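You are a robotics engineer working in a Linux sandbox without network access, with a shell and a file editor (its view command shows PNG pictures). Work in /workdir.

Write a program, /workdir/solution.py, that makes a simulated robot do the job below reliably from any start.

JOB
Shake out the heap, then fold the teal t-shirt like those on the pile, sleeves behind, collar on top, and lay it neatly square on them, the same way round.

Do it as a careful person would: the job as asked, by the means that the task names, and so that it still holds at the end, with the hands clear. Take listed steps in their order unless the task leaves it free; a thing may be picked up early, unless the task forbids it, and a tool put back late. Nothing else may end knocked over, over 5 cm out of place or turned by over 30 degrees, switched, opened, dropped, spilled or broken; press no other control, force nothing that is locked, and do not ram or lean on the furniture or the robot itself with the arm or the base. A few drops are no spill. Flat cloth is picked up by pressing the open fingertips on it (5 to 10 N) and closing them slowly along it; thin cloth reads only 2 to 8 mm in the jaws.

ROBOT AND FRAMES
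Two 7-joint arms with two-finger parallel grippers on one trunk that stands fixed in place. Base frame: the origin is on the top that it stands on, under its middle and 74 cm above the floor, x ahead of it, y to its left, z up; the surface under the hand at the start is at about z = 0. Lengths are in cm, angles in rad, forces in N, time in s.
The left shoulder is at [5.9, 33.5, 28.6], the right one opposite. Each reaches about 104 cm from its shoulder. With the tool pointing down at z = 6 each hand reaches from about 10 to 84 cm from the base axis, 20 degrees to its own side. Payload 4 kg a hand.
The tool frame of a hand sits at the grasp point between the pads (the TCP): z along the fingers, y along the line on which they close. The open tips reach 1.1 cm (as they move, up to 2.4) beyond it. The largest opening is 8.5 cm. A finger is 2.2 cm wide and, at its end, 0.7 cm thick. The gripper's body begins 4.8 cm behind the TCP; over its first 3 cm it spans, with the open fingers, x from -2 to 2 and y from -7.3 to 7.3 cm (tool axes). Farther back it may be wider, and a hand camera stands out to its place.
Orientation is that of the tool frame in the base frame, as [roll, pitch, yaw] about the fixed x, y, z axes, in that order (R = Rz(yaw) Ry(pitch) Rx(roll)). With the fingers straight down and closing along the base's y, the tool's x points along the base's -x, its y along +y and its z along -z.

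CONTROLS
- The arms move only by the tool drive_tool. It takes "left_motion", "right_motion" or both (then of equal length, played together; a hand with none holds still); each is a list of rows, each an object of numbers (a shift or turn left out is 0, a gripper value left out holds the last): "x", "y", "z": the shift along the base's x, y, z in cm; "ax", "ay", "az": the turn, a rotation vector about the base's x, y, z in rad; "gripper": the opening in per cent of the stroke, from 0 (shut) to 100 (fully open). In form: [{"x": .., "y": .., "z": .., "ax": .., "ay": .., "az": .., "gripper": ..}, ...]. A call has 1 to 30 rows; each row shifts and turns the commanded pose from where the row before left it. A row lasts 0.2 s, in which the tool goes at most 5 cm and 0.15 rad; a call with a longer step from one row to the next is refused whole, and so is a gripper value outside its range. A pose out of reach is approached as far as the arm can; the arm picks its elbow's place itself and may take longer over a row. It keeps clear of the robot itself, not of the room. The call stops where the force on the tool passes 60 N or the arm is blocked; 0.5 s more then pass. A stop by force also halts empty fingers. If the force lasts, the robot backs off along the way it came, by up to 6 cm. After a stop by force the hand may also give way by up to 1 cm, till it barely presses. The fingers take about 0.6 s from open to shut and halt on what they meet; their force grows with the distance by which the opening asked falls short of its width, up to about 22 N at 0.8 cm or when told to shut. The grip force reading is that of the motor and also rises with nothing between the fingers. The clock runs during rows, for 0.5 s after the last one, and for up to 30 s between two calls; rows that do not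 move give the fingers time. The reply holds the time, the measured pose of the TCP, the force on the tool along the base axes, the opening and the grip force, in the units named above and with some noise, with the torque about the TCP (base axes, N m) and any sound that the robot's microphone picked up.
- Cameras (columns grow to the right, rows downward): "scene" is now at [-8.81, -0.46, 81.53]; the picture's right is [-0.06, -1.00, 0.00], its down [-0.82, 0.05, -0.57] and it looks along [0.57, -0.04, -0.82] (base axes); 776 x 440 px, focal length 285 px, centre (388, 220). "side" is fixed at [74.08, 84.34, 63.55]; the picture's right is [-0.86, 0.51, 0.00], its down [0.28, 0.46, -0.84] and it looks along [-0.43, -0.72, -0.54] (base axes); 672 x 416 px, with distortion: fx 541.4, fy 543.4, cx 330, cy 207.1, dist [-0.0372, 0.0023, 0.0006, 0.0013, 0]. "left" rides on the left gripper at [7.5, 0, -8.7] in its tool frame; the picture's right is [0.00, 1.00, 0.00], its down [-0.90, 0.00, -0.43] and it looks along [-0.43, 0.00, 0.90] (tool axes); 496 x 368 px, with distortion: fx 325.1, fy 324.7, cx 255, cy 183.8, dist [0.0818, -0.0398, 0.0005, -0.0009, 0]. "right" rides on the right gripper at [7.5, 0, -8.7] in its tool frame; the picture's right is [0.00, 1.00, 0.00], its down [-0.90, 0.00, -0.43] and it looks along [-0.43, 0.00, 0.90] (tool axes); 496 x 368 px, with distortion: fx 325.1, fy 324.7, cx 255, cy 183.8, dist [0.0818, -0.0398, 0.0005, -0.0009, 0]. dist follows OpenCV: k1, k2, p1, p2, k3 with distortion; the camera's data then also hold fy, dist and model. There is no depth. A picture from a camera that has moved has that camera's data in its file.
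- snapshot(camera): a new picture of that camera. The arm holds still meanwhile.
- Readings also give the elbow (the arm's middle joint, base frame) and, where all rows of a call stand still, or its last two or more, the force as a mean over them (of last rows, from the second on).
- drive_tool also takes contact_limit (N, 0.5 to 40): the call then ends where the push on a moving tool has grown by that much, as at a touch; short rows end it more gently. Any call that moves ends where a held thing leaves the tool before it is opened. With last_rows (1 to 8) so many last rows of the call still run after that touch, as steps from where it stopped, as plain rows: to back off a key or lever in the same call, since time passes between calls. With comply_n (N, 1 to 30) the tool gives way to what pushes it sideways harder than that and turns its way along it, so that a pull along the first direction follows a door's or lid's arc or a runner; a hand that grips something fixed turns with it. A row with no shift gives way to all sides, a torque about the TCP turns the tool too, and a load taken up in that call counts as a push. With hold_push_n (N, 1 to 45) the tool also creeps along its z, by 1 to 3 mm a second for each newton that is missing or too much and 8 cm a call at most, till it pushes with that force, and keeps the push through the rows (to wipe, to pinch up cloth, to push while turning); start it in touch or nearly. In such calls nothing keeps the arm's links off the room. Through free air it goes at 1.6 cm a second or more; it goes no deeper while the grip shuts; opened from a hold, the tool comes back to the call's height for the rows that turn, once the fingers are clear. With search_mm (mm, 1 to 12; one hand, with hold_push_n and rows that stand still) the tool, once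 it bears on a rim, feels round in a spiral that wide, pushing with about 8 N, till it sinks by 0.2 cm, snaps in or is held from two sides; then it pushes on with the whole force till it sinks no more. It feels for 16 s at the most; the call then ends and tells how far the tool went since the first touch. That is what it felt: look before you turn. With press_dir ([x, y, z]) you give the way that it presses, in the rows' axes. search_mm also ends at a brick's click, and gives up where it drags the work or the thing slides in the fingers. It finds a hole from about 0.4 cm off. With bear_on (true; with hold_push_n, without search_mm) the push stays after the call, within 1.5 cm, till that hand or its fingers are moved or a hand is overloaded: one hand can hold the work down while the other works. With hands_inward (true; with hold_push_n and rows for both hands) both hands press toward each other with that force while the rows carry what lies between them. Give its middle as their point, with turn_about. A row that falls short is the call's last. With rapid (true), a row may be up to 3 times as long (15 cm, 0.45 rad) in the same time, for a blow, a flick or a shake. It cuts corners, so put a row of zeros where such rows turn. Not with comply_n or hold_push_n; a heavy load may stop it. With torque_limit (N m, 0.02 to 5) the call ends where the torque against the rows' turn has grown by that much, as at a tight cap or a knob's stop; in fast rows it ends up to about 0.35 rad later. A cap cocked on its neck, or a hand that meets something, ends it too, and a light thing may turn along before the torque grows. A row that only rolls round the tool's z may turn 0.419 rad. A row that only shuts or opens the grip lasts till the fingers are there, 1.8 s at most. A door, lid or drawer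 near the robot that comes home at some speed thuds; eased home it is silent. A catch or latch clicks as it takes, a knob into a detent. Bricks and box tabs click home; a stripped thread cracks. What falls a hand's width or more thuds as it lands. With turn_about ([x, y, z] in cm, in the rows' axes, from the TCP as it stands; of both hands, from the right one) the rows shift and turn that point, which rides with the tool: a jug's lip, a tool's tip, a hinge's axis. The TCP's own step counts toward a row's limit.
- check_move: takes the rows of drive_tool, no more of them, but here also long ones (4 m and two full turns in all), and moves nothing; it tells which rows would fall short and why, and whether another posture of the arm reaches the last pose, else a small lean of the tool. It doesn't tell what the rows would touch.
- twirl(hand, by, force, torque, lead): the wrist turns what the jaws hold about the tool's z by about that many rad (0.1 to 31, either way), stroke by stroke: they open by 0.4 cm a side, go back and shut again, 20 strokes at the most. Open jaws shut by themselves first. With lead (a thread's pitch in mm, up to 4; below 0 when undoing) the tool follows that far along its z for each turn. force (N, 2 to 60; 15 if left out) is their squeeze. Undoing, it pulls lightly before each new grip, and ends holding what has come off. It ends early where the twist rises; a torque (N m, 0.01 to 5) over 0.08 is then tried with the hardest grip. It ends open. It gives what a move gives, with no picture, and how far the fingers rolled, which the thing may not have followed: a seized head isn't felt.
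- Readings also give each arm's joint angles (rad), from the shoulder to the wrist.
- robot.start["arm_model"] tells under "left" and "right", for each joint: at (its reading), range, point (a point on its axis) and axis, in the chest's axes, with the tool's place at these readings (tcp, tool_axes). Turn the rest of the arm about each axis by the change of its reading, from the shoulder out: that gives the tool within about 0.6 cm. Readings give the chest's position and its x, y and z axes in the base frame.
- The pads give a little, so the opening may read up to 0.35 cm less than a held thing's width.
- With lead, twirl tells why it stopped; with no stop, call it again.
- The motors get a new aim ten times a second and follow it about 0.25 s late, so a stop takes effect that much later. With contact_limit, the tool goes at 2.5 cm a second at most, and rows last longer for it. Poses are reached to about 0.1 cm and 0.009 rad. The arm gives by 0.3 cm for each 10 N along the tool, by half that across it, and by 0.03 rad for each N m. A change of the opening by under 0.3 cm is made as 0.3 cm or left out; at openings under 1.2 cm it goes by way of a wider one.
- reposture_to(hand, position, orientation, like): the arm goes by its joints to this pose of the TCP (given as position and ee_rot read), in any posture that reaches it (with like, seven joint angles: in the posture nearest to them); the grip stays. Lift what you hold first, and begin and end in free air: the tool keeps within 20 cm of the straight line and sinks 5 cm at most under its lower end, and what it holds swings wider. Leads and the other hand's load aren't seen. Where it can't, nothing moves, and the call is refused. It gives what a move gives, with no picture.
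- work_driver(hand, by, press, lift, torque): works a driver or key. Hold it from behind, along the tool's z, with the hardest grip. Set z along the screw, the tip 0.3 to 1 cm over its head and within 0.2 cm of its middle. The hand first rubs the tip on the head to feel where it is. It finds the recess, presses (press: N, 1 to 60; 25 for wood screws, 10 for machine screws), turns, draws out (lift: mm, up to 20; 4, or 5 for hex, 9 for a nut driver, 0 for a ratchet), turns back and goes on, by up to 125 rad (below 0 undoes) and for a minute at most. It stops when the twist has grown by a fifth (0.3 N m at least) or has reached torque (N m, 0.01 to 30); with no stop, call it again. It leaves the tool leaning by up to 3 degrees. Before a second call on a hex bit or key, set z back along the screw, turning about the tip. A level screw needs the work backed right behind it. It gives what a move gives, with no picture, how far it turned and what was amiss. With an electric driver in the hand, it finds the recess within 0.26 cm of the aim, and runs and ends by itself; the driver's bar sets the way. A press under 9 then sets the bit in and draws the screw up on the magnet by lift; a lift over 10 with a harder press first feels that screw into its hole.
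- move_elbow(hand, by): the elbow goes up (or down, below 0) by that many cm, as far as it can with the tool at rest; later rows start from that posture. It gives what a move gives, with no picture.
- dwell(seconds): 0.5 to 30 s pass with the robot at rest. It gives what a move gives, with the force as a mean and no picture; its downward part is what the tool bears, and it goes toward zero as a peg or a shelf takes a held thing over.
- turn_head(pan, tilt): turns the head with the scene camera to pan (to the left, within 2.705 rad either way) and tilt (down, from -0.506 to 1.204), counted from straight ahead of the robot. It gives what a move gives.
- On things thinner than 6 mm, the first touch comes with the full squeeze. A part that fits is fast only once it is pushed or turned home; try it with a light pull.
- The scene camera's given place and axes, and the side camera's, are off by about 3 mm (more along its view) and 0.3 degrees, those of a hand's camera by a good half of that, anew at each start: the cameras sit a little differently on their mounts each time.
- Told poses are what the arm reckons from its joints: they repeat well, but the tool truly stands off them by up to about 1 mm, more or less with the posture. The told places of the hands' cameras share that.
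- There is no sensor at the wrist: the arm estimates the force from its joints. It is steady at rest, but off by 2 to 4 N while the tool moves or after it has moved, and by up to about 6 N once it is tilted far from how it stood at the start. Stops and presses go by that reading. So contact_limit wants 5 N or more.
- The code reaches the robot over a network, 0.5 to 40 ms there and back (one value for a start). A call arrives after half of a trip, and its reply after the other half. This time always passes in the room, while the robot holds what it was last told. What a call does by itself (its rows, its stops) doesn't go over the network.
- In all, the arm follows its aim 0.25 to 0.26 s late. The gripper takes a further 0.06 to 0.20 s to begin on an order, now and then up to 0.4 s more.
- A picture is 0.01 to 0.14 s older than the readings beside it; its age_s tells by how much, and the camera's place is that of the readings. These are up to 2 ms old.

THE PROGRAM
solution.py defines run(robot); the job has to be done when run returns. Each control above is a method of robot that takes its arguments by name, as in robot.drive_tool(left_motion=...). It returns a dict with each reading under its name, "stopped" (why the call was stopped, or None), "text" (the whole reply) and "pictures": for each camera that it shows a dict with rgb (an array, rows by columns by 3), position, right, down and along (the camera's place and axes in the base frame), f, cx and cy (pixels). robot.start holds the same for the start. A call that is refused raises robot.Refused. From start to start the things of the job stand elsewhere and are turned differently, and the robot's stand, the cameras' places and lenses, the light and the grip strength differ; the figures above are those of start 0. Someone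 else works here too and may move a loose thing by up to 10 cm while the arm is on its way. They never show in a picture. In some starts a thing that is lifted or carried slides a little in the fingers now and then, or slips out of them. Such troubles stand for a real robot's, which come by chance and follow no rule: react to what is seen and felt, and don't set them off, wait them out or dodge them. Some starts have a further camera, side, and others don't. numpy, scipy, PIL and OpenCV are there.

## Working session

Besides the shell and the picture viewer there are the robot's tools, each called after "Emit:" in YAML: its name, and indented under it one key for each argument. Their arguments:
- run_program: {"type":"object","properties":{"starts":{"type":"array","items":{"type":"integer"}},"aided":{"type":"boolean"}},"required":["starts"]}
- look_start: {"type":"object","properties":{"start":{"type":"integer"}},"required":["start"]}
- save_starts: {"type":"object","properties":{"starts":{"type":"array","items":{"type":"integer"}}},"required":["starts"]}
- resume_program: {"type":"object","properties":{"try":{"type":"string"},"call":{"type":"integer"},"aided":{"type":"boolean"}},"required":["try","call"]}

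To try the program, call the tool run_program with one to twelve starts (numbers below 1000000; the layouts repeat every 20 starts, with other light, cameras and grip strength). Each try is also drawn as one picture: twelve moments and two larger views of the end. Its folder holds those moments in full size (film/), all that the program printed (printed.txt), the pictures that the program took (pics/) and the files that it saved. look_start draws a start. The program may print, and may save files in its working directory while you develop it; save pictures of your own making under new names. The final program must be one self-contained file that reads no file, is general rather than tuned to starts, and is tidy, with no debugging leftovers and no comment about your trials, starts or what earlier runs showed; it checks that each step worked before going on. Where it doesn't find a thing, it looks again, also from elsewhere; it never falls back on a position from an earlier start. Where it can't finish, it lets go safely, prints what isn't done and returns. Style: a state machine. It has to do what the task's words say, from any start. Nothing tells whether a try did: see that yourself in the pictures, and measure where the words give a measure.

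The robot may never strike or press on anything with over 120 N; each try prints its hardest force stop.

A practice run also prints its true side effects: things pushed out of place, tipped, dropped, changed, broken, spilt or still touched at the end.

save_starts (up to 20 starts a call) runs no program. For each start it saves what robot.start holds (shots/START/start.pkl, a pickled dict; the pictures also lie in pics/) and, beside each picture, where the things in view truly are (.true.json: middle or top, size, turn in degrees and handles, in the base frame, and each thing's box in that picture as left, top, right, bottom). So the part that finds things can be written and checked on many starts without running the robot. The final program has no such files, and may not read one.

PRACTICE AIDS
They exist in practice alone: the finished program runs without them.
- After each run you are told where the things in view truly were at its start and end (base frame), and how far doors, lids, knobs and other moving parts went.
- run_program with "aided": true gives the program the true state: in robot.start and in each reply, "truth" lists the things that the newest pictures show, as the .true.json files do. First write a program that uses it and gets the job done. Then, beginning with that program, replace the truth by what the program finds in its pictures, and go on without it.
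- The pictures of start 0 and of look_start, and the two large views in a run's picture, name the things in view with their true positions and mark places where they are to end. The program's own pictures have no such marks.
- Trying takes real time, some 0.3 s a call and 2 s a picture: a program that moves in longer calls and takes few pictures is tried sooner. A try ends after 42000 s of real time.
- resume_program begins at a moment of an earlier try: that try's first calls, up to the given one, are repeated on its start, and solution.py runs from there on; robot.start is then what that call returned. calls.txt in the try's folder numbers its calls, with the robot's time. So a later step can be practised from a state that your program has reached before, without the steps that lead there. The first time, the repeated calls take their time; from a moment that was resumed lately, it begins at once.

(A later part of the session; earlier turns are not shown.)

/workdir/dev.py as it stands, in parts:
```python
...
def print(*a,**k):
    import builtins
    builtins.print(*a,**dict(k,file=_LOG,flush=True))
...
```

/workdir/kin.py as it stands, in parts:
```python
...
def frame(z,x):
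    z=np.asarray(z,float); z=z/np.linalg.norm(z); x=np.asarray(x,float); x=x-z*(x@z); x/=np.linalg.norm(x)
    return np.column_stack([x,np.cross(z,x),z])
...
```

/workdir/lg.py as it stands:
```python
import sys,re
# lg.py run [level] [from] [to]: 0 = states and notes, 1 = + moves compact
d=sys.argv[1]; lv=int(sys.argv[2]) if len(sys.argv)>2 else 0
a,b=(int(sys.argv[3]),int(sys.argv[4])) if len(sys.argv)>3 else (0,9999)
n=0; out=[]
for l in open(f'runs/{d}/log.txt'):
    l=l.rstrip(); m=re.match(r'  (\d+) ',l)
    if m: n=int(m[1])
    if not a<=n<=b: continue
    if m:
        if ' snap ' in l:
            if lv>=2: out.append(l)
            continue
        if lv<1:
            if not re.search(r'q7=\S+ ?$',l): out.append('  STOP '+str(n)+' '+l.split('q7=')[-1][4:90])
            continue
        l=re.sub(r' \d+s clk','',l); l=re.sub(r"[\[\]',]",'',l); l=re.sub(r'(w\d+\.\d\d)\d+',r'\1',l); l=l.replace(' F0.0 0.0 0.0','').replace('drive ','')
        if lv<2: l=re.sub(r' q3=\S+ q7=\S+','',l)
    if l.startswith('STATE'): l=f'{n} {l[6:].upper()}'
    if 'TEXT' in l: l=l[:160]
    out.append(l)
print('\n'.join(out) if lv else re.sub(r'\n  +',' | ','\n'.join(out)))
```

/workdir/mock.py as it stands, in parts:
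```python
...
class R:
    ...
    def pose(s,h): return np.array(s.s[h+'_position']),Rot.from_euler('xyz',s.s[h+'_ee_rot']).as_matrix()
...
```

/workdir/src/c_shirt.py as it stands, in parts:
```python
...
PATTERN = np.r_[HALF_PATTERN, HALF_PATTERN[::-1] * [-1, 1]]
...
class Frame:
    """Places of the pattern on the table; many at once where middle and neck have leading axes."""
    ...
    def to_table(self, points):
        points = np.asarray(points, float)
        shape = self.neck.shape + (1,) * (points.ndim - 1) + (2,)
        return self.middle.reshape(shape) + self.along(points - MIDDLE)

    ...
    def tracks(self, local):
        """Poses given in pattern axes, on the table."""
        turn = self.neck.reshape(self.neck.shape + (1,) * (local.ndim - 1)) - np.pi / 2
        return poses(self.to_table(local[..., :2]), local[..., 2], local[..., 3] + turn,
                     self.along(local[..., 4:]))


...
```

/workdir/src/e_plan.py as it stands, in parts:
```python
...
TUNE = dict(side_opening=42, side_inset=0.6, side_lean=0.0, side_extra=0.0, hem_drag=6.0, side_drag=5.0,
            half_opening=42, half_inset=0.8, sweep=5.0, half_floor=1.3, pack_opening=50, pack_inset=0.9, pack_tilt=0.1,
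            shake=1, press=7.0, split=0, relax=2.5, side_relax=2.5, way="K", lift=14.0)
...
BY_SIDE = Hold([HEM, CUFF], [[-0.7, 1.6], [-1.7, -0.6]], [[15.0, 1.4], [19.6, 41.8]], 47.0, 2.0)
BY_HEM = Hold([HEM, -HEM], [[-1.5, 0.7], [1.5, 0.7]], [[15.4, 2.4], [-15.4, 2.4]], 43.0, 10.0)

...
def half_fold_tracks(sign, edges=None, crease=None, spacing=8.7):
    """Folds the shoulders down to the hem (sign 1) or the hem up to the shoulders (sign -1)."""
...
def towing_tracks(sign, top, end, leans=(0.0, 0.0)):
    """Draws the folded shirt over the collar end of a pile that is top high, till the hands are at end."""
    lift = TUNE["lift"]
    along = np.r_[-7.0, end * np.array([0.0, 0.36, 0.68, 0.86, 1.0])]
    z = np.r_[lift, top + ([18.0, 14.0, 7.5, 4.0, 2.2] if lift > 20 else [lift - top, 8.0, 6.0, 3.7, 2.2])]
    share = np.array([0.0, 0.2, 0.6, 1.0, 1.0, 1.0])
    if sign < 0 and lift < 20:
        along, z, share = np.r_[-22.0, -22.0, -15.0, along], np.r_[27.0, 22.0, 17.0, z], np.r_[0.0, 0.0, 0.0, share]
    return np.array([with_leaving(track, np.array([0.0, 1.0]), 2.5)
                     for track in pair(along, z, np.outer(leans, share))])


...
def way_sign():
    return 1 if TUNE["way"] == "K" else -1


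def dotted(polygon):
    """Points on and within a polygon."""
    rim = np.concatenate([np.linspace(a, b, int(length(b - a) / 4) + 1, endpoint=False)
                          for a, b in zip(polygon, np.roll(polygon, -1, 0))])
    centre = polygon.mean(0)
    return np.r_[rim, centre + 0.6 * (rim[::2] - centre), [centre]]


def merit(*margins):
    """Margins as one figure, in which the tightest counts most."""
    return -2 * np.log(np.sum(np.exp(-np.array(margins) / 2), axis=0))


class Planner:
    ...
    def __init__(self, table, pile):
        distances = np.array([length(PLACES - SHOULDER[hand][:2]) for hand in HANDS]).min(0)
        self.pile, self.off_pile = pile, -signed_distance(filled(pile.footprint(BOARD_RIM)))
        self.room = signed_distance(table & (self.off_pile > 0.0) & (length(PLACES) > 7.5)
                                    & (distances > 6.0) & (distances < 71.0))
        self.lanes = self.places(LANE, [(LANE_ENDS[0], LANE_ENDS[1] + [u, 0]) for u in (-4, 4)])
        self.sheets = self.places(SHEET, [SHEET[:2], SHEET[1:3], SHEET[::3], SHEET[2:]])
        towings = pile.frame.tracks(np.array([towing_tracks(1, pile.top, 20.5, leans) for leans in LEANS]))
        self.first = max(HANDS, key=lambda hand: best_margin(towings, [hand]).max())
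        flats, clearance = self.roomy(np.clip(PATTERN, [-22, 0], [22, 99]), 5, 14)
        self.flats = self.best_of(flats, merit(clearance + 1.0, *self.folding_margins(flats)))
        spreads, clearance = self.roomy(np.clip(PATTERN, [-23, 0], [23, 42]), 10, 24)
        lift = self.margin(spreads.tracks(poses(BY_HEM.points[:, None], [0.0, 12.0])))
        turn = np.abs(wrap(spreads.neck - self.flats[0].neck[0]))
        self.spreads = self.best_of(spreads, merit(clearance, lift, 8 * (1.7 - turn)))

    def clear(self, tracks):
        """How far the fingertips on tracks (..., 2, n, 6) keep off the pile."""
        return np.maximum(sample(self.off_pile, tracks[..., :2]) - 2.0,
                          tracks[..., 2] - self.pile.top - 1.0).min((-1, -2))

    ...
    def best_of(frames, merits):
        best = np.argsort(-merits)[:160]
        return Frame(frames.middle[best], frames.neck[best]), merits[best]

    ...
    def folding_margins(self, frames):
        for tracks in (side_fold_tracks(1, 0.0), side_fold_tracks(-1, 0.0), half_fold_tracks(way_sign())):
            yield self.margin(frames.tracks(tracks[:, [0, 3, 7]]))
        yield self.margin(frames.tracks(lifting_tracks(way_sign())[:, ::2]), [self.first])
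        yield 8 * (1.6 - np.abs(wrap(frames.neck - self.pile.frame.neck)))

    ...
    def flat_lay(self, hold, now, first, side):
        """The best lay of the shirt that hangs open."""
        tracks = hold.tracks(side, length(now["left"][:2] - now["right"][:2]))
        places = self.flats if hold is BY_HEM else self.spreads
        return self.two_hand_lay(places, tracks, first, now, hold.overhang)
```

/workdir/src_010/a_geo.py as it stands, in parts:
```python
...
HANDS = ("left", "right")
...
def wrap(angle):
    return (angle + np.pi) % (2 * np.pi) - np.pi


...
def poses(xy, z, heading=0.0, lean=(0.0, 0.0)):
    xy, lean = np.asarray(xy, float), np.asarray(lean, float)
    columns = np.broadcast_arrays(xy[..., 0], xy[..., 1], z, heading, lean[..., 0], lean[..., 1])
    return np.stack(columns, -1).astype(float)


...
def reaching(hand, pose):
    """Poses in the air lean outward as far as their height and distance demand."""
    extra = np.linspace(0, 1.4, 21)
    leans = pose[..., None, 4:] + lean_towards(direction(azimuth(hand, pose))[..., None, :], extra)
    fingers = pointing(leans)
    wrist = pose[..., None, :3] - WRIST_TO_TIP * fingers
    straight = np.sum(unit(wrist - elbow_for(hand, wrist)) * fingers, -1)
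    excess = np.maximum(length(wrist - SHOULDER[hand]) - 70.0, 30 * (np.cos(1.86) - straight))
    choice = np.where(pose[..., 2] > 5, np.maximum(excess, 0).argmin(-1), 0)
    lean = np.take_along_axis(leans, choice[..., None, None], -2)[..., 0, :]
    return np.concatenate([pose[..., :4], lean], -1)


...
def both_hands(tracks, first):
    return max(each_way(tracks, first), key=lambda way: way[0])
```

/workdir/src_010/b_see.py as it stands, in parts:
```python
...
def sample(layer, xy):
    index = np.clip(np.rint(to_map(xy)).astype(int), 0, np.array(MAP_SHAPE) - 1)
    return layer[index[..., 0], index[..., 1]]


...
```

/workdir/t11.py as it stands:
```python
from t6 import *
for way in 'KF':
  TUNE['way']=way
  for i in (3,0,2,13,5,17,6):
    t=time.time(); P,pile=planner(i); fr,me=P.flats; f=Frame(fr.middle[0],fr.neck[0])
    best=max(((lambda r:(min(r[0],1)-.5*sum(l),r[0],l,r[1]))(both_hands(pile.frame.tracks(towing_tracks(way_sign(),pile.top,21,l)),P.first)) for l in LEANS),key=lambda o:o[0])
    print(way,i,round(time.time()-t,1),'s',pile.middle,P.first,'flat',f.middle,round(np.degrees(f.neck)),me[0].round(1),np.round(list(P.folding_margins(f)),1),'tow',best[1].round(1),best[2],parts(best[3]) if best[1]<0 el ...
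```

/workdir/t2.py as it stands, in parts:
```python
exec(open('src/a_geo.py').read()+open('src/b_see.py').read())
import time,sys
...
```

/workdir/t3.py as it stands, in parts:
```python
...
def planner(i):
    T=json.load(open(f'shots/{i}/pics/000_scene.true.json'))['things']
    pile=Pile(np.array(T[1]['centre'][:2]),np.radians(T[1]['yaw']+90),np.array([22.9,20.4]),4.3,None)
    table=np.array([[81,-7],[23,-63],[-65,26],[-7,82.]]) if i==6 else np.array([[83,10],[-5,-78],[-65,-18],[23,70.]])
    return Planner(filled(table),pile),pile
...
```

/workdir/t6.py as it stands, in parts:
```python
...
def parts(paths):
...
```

```bash
cd /workdir && sed -i 's/top + (\[18.0, 14.0/top + np.array([18.0, 14.0/' src/e_plan.py && python3 t11.py
```

```text
K 3 4.2 s [29.  39.8] left flat [37.  3.] 200 -2.4 [ 1.2  5.2 -1.2  4.2  2.7] tow 1.3 (0.0, 0.55) 
K 0 4.1 s [29.4 42.2] left flat [37.  3.] 200 -2.1 [ 1.2  5.2 -1.2  4.2  3.3] tow 1.3 (0.0, 0.55) 
K 2 4.1 s [29.  41.2] left flat [37.  3.] 200 -2.0 [ 1.2  5.2 -1.2  4.2  5.5] tow 1.3 (0.0, 0.55) 
K 13 4.1 s [35.4 36.3] left flat [37.  3.] 195 -2.7 [-0.2  3.4 -0.8  6.5  3.2] tow 1.3 (0.0, 0.3) 
K 5 3.7 s [27.7 41.2] left flat [37.  3.] 200 -2.1 [ 1.2  5.2 -1.2  4.2  4.3] tow 1.2 (0.0, 0.55) 
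K 17 3.3 s [27.1 42.9] left flat [37.  3.] 200 -2.1 [ 1.2  5.2 -1.2  4.2  3.6] tow 1.3 (0.0, 0.55) 
K 6 3.2 s [ 51.5 -11. ] right flat [31. 13.] 60 -6.4 [ 1.4 -5.2 -3.2 -2.7 12.2] tow 1.3 (0.0, 0.0) 
F 3 3.2 s [29.  39.8] left flat [35. -3.] 135 -0.5 [ 7.4  3.8  2.4  1.2 11.8] tow 1.2 (0.0, 0.55) 
F 0 3.4 s [29.4 42.2] left flat [37. -1.] 135 -0.2 [ 8.7  3.9  3.3  1.3 12.4] tow 1.2 (0.0, 0.55) 
F 2 3.3 s [29.  41.2] left flat [39.  5.] 210 0.2 [3.4 9.3 3.3 3.5 4.1] tow 1.3 (0.0, 0.55) 
F 13 3.2 s [35.4 36.3] left flat [35. -5.] 135 -1.2 [ 2.4  5.4  2.4  1.2 11.5] tow 1.2 (0.0, 0.3) 
F 5 3.6 s [27.7 41.2] left flat [39.  5.] 210 -0.0 [3.4 9.3 3.3 3.5 2.9] tow 1.2 (0.0, 0.55) 
F 17 3.8 s [27.1 42.9] left flat [39.  5.] 210 -0.2 [3.4 9.3 3.3 3.5 2.2] tow 1.2 (0.0, 0.55) 
F 6 3.2 s [ 51.5 -11. ] right flat [29. 13.] 50 -6.0 [ 2.7 -2.7 -3.9 -4.1 10.8] tow 0.3 (0.0, 0.0) 
```

```bash
cd /workdir && cat > t12.py <<'E'
from t6 import *
TUNE['way']=sys.argv[1]
for i in (3,13):
    P,pile=planner(i)
    for mid,neck in (((35,-3),135),((37,-1),130),((39,1),125),((39,1),115),((35,-1),150),((37,3),200)):
        f=Frame(mid,np.radians(neck)); pts=f.to_table(dotted(np.clip(PATTERN,[-22,0],[22,99])))
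        tr=f.tracks(half_fold_tracks(way_sign())[:,[0,3,7]]); m,paths=max((both_hands(tr,h) for h in HANDS),key=lambda w:w[0])
        print(i,mid,neck,'room',sample(P.room,pts).min().round(1),np.round(list(P.folding_margins(f)),1),'clear',P.clear(tr).round(1),parts(paths))
    for first in HANDS:
      now={'left':reaching('left',poses((44,15),50,0.0)),'right':reaching('right',poses((44,-15),50,0.0))}
      for side in (1,-1):
        m,paths,b=P.flat_lay(BY_HEM,now,first,side); print('   H lay',first,side,m.round(1),P.flats[0].middle[b],np.degrees(P.flats[0].neck[b]).round(),P.flats[1][b].round(1))
E
python3 t12.py K
```

```text
3 (35, -3) 135 room 1.5 [ 7.4  3.8 -9.   1.2 11.8] clear 2.2 {'lfar': [91.5, 34.5, -8.8]}
3 (37, -1) 130 room 0.4 [ 9.   2.3 -9.7  1.3 12.5] clear -0.5 {'lfar': [89.6, 33.6, -9.5], 'arms': [-0.1, -5.7, 1.7]}
3 (39, 1) 125 room -0.6 [ 9.3  2.6 -6.9  1.3 12.4] clear 0.0 {'lnear': [0.6, 29.6, 51.2], 'lfar': [94.6, 36.7, -6.6], 'arms': [0.6, -6.4, 1.6]}
3 (39, 1) 115 room -2.7 [ 8.9  2.6 -4.   3.4 11. ] clear 2.1 {'lnear': [-1.4, 27.7, 49.1], 'lfar': [98.6, 40.4, -2.4], 'arms': [2.3, -3.7, 3.1]}
3 (35, -1) 150 room -0.4 [ 1.   6.3 -2.7  1.2  9.7] clear 6.3 {'lnear': [-2.4, 26.9, 48.2], 'lfar': [100.6, 42.0, -0.6], 'rmast': [0.8, 25.1, 26.8]}
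3 (37, 3) 200 room 0.4 [ 1.2  5.2 -1.2  4.2  2.7] clear 15.6 {'rnear': [-0.5, 27.4, 48.3], 'rfar': [96.8, 40.9, -0.8]}
   H lay left 1 -3.9 [35. -5.] 230.0 -3.6
   H lay left -1 -4.1 [37. -3.] 55.0 -4.0
   H lay right 1 -4.1 [37. -3.] 55.0 -4.0
   H lay right -1 -3.9 [35. -5.] 230.0 -3.6
13 (35, -3) 135 room -1.2 [ 0.8  3.8 -9.   1.2 11.5] clear 4.4 {'lfar': [91.5, 34.5, -8.8]}
13 (37, -1) 130 room -3.1 [ 2.3  2.3 -9.7  1.3 12.2] clear -0.2 {'lfar': [89.6, 33.6, -9.5], 'arms': [-0.1, -5.7, 1.7]}
13 (39, 1) 125 room -3.7 [ 3.6  2.6 -6.9  1.3 12.7] clear -4.7 {'lnear': [0.6, 29.6, 51.2], 'lfar': [94.6, 36.7, -6.6], 'arms': [0.6, -6.4, 1.6]}
13 (39, 1) 115 room -4.5 [ 6.3  2.6 -4.   3.4 11.3] clear -4.2 {'lnear': [-1.4, 27.7, 49.1], 'lfar': [98.6, 40.4, -2.4], 'arms': [2.3, -3.7, 3.1]}
13 (35, -1) 150 room -2.4 [-4.3  6.3 -2.7  1.2  9.4] clear 8.9 {'lnear': [-2.4, 26.9, 48.2], 'lfar': [100.6, 42.0, -0.6], 'rmast': [0.8, 25.1, 26.8]}
13 (37, 3) 200 room -1.5 [ 1.2  5.2 -1.2  4.2  2.5] clear 11.5 {'rnear': [-0.5, 27.4, 48.3], 'rfar': [96.8, 40.9, -0.8]}
   H lay left 1 -4.4 [35. -7.] 225.0 -3.7
   H lay left -1 -8.7 [33. -3.] 115.0 -5.7
   H lay right 1 -8.7 [33. -3.] 115.0 -5.7
   H lay right -1 -4.4 [35. -7.] 225.0 -3.7
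```

```bash
cd /workdir && python3 - <<'E'
s=open('src/a_geo.py').read()
s=s.replace('''    choice = np.where(pose[..., 2] > 5, np.maximum(excess, 0).argmin(-1), 0)
''','''    choice = np.minimum(np.maximum(excess, 0).argmin(-1), np.select([pose[..., 2] > 5, pose[..., 2] > 0.7], [20, 4], 0))
''')
open('src/a_geo.py','w').write(s)
s=open('src/e_plan.py').read()
s=s.replace('''        self.flats = self.best_of(flats, merit(clearance + 1.0, *self.folding_margins(flats)))
''','''        askew = np.abs(wrap(flats.neck - pile.frame.neck))
        self.flats = self.best_of(flats, merit(clearance + 1.0, *self.folding_margins(flats)) - 1.5 * askew)
''')
open('src/e_plan.py','w').write(s)
E
python3 t11.py; python3 t12.py K | grep -e "H lay" -e "3 (35, -3)"
```

```text
K 3 4.2 s [29.  39.8] left flat [37. -3.] 135 -0.8 [ 8.6  5.2  2.7  1.2 11.8] tow 1.3 (0.0, 0.55) 
K 0 3.9 s [29.4 42.2] left flat [37. -1.] 135 -0.4 [ 8.7  3.9  2.8  1.3 12.4] tow 1.3 (0.0, 0.55) 
K 2 3.2 s [29.  41.2] left flat [39. -1.] 135 -0.8 [ 8.3  5.6  3.5  1.2 11. ] tow 1.3 (0.0, 0.55) 
K 13 3.4 s [35.4 36.3] left flat [35. -5.] 135 -1.5 [ 2.4  5.4  2.2  1.2 11.5] tow 1.3 (0.0, 0.3) 
K 5 3.3 s [27.7 41.2] left flat [37. -1.] 135 -0.5 [ 8.6  3.9  2.8  1.3 12.2] tow 1.2 (0.0, 0.55) 
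K 17 3.8 s [27.1 42.9] left flat [37. -1.] 135 -0.3 [10.6  3.9  2.8  1.3 12.7] tow 1.3 (0.0, 0.55) 
K 6 4.1 s [ 51.5 -11. ] right flat [31. 13.] 60 -6.5 [ 1.4 -5.2 -3.2 -2.7 12.2] tow 1.3 (0.0, 0.0) 
F 3 4.3 s [29.  39.8] left flat [35. -3.] 135 -0.7 [ 7.4  3.8  2.4  1.2 11.8] tow 1.2 (0.0, 0.55) 
F 0 3.9 s [29.4 42.2] left flat [37. -1.] 135 -0.3 [ 8.7  3.9  3.3  1.3 12.4] tow 1.2 (0.0, 0.55) 
F 2 3.2 s [29.  41.2] left flat [39. -1.] 135 -0.8 [ 8.3  5.6  3.4  1.3 11. ] tow 1.3 (0.0, 0.55) 
F 13 3.4 s [35.4 36.3] left flat [35. -5.] 135 -1.4 [ 2.4  5.4  2.4  1.2 11.5] tow 1.2 (0.0, 0.3) 
F 5 3.3 s [27.7 41.2] left flat [37. -1.] 135 -0.5 [ 8.6  3.9  3.   1.3 12.2] tow 1.2 (0.0, 0.55) 
F 17 3.5 s [27.1 42.9] left flat [37. -1.] 135 -0.2 [10.6  3.9  3.3  1.3 12.7] tow 1.2 (0.0, 0.55) 
F 6 3.4 s [ 51.5 -11. ] right flat [31. 13.] 60 -6.0 [ 1.4 -5.2 -0.1 -1.7 12.2] tow 0.3 (0.0, 0.0) 
3 (35, -3) 135 room 1.5 [ 7.4  3.8  1.9  1.2 11.8] clear 2.2 {}
   H lay left 1 -1.7 [41.  3.] 125.0 -1.6
   H lay left -1 -7.7 [41.  3.] 125.0 -1.6
   H lay right 1 -7.7 [41.  3.] 125.0 -1.6
   H lay right -1 -1.7 [41.  3.] 125.0 -1.6
13 (35, -3) 135 room -1.2 [ 0.8  3.8  1.9  1.2 11.5] clear 4.4 {}
   H lay left 1 -2.4 [33. -5.] 125.0 -2.0
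   H lay left -1 -7.6 [35. -3.] 115.0 -4.2
   H lay right 1 -7.6 [35. -3.] 115.0 -4.2
   H lay right -1 -2.4 [33. -5.] 125.0 -2.0
```

```bash
cd /workdir && sed -i 's/\[-15.4, 2.4\]\], 43.0, 10.0)/[-15.4, 2.4]], 43.0, 5.0)/' src/e_plan.py && python3 t12.py K | grep "H lay left 1" && ./mk.sh dev.py && head -12 mock.py | cut -c1-200 && (FLAT="[39,1,128]" FACE=1 TUNE="dict(way='K',split=1)" timeout 280 python3 mock.py 3 1 >/dev/null 2>m1.err & FLAT="[39,1,128]" FACE=1 TUNE="dict(way='F')" timeout 280 python3 mock.py 0 1 >/dev/null 2>m2.err; wait); tail -3 m1.err m2.err; python3 lg.py mock_3_1 | cut -c1-420; python3 lg.py mock_0_1 | cut -c1-420
```

```text
   H lay left 1 -1.4 [41.  1.] 135.0 -1.2
   H lay left 1 -2.2 [37. -3.] 130.0 -1.9
import pickle,sys,os,json,runpy,numpy as np,cv2
sys.path.insert(0,'/workdir')
from kin import *
import vis
from scipy.spatial import Delaunay
HALF=np.array([[17,0],[17,26.5],[20.6,25.2],[27.5,33],[16.3,41.8],[6.5,45.5],[2.5,44]]); PAT=np.r_[HALF,HALF[::-1]*[-1,1]]
FLAT=eval(os.environ.get('FLAT','None'))
class Cloth:
    def __init__(s,c,seed,FLAT=None):
        rim=np.concatenate([np.linspace(a,b,int(np.linalg.norm(b-a)/2)+1,endpoint=False) for a,b in zip(PAT,np.roll(PAT,-1,0))])
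        ins=lambda p:cv2.pointPolygonTest(PAT.astype(np.float32),(float(p[0]),float(p[1])),True)
        g=[(u+(j%2),v) for j,v in enumerate(np.arange(0,46,1.75)) for u in np.arange(-28,28,2.)]tail: option used in invalid context -- 3
Traceback (most recent call last):
  File "/workdir/lg.py", line 6, in <module>
    for l in open(f'runs/{d}/log.txt'):
             ~~~~^^^^^^^^^^^^^^^^^^^^^
FileNotFoundError: [Errno 2] No such file or directory: 'runs/mock_3_1/log.txt'
Traceback (most recent call last):
  File "/workdir/lg.py", line 6, in <module>
    for l in open(f'runs/{d}/log.txt'):
             ~~~~^^^^^^^^^^^^^^^^^^^^^
FileNotFoundError: [Errno 2] No such file or directory: 'runs/mock_0_1/log.txt'
```

```bash
cd /workdir && tail -n 4 m1.err; tail -n 12 mock.py | cut -c1-260; ls -dt runs/mock* | head -3
```

```text
  File "/workdir/solution.py", line 1599
    VARIANTS={(38, 45, 35, 38, 1, 29): {'smooth': 'hem', 'side_lean': 0.0, 'half_lean': 0.0, 'pile_lean': 0.8}, (51, 56, 29, 37, 4, 32): {'smooth': 'hem', 'side_lean': 0.5, 'half_lean': 0.4, 'pile_lean': 1.0, 'pack_opening': 75, 'pack_tilt': 0.3, 'drag': 6.0, 'press': 9.0}, (48, 45, 35, 38, 1, 28): {'smooth': 'hem', 'side_lean': 0.3, 'side_opening': 34, 'half_lean': 0.6, 'pile_lean': 0.8, 'pack_inset': 2.0, 'pack_opening': 75, 'relax': 2.5, 'wait': 0}, (48, 56, 26, 37, 4, 33): {'smooth': 'hem', 'side_lean': 0.0, 'half_lean': 0.0, 'pile_lean': 0.8, 'relax': 2.5, 'drag': 6.0, 'shake': 0}, (44, 43, 26, 38, -2, 30): {'smooth': 'hem', 'side_lean': 0.5, 'half_lean': 0.4, 'pile_lean': 1.0, 'pack_opening': 75, 'pack_tilt': 0.3, 'shake': 2, 'press': 6.0}, (46, 54, 27, 37, 5, 30): {'smooth': 'hem', 'side_lean': 0.3, 'side_opening': 34, 'half_lean': 0.6, 'pile_lean': 0.8, 'pack_inset': 2.0, 'pack_opening': 75, 'drag': 1.0,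 'wait': 3}, (45, 44, 29, 38, 2, 32): {'smooth': 'hem', 'side_lean': 0.5, 'hal
                                                                                                                                                                                                                                                                                                                                                                                                                                                                                                                                                                                                                                                                                                                                                                                                                                                                                                                                                                                                                                           ^
SyntaxError: invalid syntax
        K=lambda p:s.c.x[np.argmin(np.linalg.norm(s.c.uv-p,axis=1))].round(1).tolist()
        a['truth']=[dict(name='teal t-shirt',own_corners=[K(p) for p in([17,0],[-17,0],[27.5,33],[-27.5,33])],neck=K([0,44]),lies_open=0,top_z=0)]; return a
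    def turn_head(s,pan,tilt):
        c=dict(s.cams['scene']); f=np.array([np.cos(pan),np.sin(pan),0]); z=np.array([0,0,1.])
        c.update(position=np.array([-9.1,0,81.2]),right=np.cross(f,z),along=f*np.cos(tilt)-z*np.sin(tilt),down=-f*np.sin(tilt)-z*np.cos(tilt)); s.cams=dict(s.cams,scene=c); s.n+=1; return dict(s.s)
    def reposture_to(s,hand,position,orientation,like):
        q,e=s.arm[hand].ik(np.array(position),Rot.from_euler('xyz',orientation).as_matrix(),np.array(like)); print('reposture',hand,q.round(2),round(e,3))
        s.s[hand+'_position']=list(position); s.s[hand+'_ee_rot']=list(orientation); s.s[hand+'_joint angles']=q.tolist(); s.s[hand+'_elbow']=s.arm[hand].fk(q)[2][3].tolist(); s.s['clock']+=2; s.n+=1; return dict(s.s)
    def dwell(s,seconds): return dict(s.s)
if __name__=='__main__':
    d=f'/workdir/runs/mock_{sys.argv[1]}_{sys.argv[2]}'; os.system(f'rm -rf {d}; mkdir -p {d}/pics'); os.chdir(d)
    runpy.run_path('/workdir/solution.py',init_globals=dict(PRE=['shake'] if FLAT else []))['run'](R(int(sys.argv[1]),int(sys.argv[2])))
runs/mock_3_1
runs/mock_0_1
runs/mock_17_1
```

```bash
cd /workdir && ls && wc -l src/*.py dev.py && cut -c1-170 dev.py && cat mk.sh setvar.py
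```

```text
dev.py
dry.py
exp.py
hg.py
kin.py
lg.py
lib.py
m1.err
m2.err
mk.sh
mock.py
mock0.py
pics
pk.py
runs
setvar.py
sh.py
shots
solution.py
src
src_008
src_010
start0
t1.py
t10.py
t11.py
t12.py
t2.py
t3.py
t4.py
t5.py
t6.py
t7.py
t8.py
t9.py
v
vis.py
vs.py
vw.py
  196 src/a_geo.py
  176 src/b_see.py
  233 src/c_shirt.py
  240 src/d_arms.py
  254 src/e_plan.py
  420 src/f_job.py
  100 dev.py
 1619 total


# ================= DEV =================
import time as _t, pickle as _pk, traceback as _tb
_LOG=open('log.txt','w'); _T0=_t.time(); _TRUTH={}
def L(*a): print(*a,file=_LOG,flush=True)
def R1(x): return np.round(np.asarray(x,float),1).tolist()
class Proxy:
    def __init__(s,r): s.r=r; s.start=r.start; s.Refused=r.Refused; s.n=0
    def __getattr__(s,name):
        def call(**k):
            a=getattr(s.r,name)(**k); s.n+=1
            for t in a.get('truth',[]) or []:
                if t.get('name')=='teal t-shirt': _TRUTH.update(t)
            if name=='snapshot':
                p=a['pictures'][k['camera']]; _pk.dump(dict(a,pictures={k['camera']:p},T=dict(_TRUTH)),open(f"snap_{s.n:03d}_{k['camera']}.pkl",'wb'))
                L(f"  {s.n} snap {k['camera']}", *( [_TRUTH['own_corners'],'neck',_TRUTH['neck'],'open',_TRUTH['lies_open'],'top',_TRUTH['top_z']] if _TRUTH else []))
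            elif 'clock' in a:
                rows=len(k.get('left_motion') or k.get('right_motion') or [])
                L(f"  {s.n} {_t.time()-_T0:.0f}s clk {a['clock']:.1f} {name[:5]} {rows} {[x[:6] for x in k if 'motion' not in x]}",*[f"{h[0]}{R1(a[h+'_position'])} w{a[h+
                extra=[l for l in a.get('text','').split('\n') if l and not l.startswith(('clock','left_','right_','chest','head','left joints','right joints'))]
                if extra and not a['stopped']: L('      TEXT',extra)
            return a
        return call
def _wrap(cls,name,before=None,after=None):
    f=getattr(cls,name)
    def g(s,*a,**k):
        if before: before(s,*a)
        r=f(s,*a,**k)
        if after: after(s,r,*a)
        return r
    g.__name__=name; setattr(cls,name,g)
_N=[0]
def _save(job,tag):
    _N[0]+=1
    _pk.dump(dict(colour=(job.view.colour-1).astype(np.uint8),seen=job.view.seen,shirt=job.shirt,T=dict(_TRUTH),hist=list(job.history),call=job.robot.n),open(f'view_{_N[0
for _n in ('survey','inspect','shake','stretch','spread','smooth','fold_first_side','fold_second_side','fold_half','stack','check_stack','let_go'):
    _wrap(Job,_n,before=lambda s,n=_n:L('STATE',n))
_wrap(Job,'see_shirt',after=lambda s,r,*a:(_save(s,s.history[-1]),L('  shirt area',round(area(s.shirt)),'long',R1(longest_way(s.shirt)[1])) if r else None))
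_wrap(Job,'measure_pile',after=lambda s,p,*a:L('  pile',R1(p.middle),'collar',R1(np.degrees(wrap(p.collar))),R1(p.size),'top',R1(p.top),'emblem',R1(turned(p.emblem-p.midd
def _kp(f): return np.array([f.locate(on_side(p,s),[0,1])[0] for p in (HEM,CUFF) for s in (1,-1)])
def _err(f):
    if not _TRUTH: return 0
    T=np.array(_TRUTH['own_corners'])[:,:2]; K=_kp(f)
    return min(length(K-T).max(),length(K[[1,0,3,2]]-T).max(),length(K[[1,0,2,3]]-T).max(),length(K[[0,1,3,2]]-T).max())
_wrap(Matcher,'fit',after=lambda s,r,*a:L('  fits',[f'c{f.cost:.2f} o{f.overlap:.2f} e{_err(f):.0f}' for f in r[:4]],R1(r[0].frame.middle),R1(np.degrees(wrap(r[0].frame.n
_LAY={}
_wrap(Planner,'two_hand_lay',after=lambda s,r,*a:_LAY.update({id(r[1]):(r[1],R1(r[0]),R1(a[0][0].middle[r[2]]),R1(np.degrees(a[0][0].neck[r[2]])))}))
_wrap(Job,'lay',before=lambda s,p,*a:L('  lay',*_LAY[id(p)][1:]))
_wrap(Job,'hang',before=lambda s,p,*a:L('  hang ease',R1(ease(p))))
_wrap(Planner,'flat_lay',after=lambda s,r,hold,now,h,side:L('  first',h[0],'side',side,R1(r[0])) if now is _JOB[0].arms.pose else None)
def _shape(s,r,*a):
    hs=np.arange(2.,44,6); L('  sides',R1(r.reach(0,1,hs)),R1(r.reach(0,-1,hs)),'ends',R1(r.ends([-9,-6,0,6,9])),'frame',R1(r.frame.middle),R1(np.degrees(r.frame.neck)))
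_wrap(Job,'look_down',after=_shape)
def _flat(s,r,S):
    hem,sh=S.ends([-13,-7,0,7,13])[0],S.ends([-9,-7,7,9])[1]
    L('  flat?',bool(r),'w',R1(S.widths().min()),'hem',R1(np.ptp(hem)),R1(sh-np.median(hem)),'cr',R1(100*creased(s.view,filled(S.frame.to_table(PANEL))&s.shirt)),'m',R1(l
_wrap(Job,'lies_flat',after=_flat)
_JOB=[]
_en=emblem_near
def emblem_near(view,place,radius):
    r=_en(view,place,radius)
    if radius==12.0 and (r is None or length(r-place)>0.6): L('  emblem off',None if r is None else R1(r-place))
    return r
_unw=Arms.unwound
def _unwound(s,paths):
    if _JOB[0].history[-1] not in ('inspect','stretch'): L('  ease',R1(ease(paths)))
    return _unw(s,paths)
Arms.unwound=_unwound
_pic=Arms.picture
_move=Arms.move
def _mv(s,*legs,**k):
    r=_move(s,*legs,**k)
    if FILM and any(LEAST_HOLD<s.opening(h)<2 for h in HANDS) and 'contact_limit' not in k:
        for c in ('side','scene'):
            if c in s.robot.start['pictures']: s.robot.r.snapshot(camera=c); s.robot.n+=1
    return r
Arms.move=_mv
FILM=True
VARIANTS={(38, 45, 35, 38, 1, 29): {'smooth': 'hem', 'side_lean': 0.0, 'half_lean': 0.0, 'pile_lean': 0.8}, (51, 56, 29, 37, 4, 32): {'smooth': 'hem', 'side_lean': 0.5, '
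MOST_SECONDS=500; REAL=6800
_ins=Job.inspect
def inspect(s):
    r=_ins(s)
    if _t.time()-_T0>REAL-1200 and s.face==DOWN and r.__name__ in('smooth','spread'):
        flat=s.matcher.fit(s.shirt,s.view.seen,True)[0]; S=Shape(s.shirt,flat.frame,TORSO)
        if flat.overlap>0.86 and min(s.planner.folding_margins(S.frame))>-4: s.frame=S.frame; L('  DEV: late, fold now'); r=s.fold_first_side
    if _t.time()-_T0>REAL and r.__name__!='fold_first_side': raise GiveUp('real time')
    return r
Job.inspect=inspect
def print(*a,**k):
    import builtins
    builtins.print(*a,**dict(k,file=_LOG,flush=True))
def run(robot):
    v=VARIANTS.get(tuple(round(x) for x in robot.start['left_position']+robot.start['right_position']),{}); TUNE.update(v); L('VARIANT',v)
    job=Job(Proxy(robot)); _JOB.append(job); job.history+=globals().get('PRE',[]); job.face=int(__import__('os').environ.get('FACE',0)); TUNE.update(eval(__import__('os')
    try: job.run()
    except GiveUp as e: L('GIVEUP',e)
    except Exception: L(_tb.format_exc())
    job.arms.settle(HANDS); L('END',' '.join(job.history))
#!/bin/sh
# ./mk.sh [dev file]  -> solution.py
cat src/*.py $1 > solution.py
import pickle,sys,re
def setvar(V):
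    T={}
    for i,v in V.items():
        s=pickle.load(open(f'shots/{i}/start.pkl','rb')); T[tuple(round(x) for x in s['left_position']+s['right_position'])]=v
    assert len(T)==len(V)
    s=open('dev.py').read(); s=re.sub(r'(?m)^VARIANTS=.*$',lambda m:'VARIANTS='+repr(T),s); open('dev.py','w').write(s)
```

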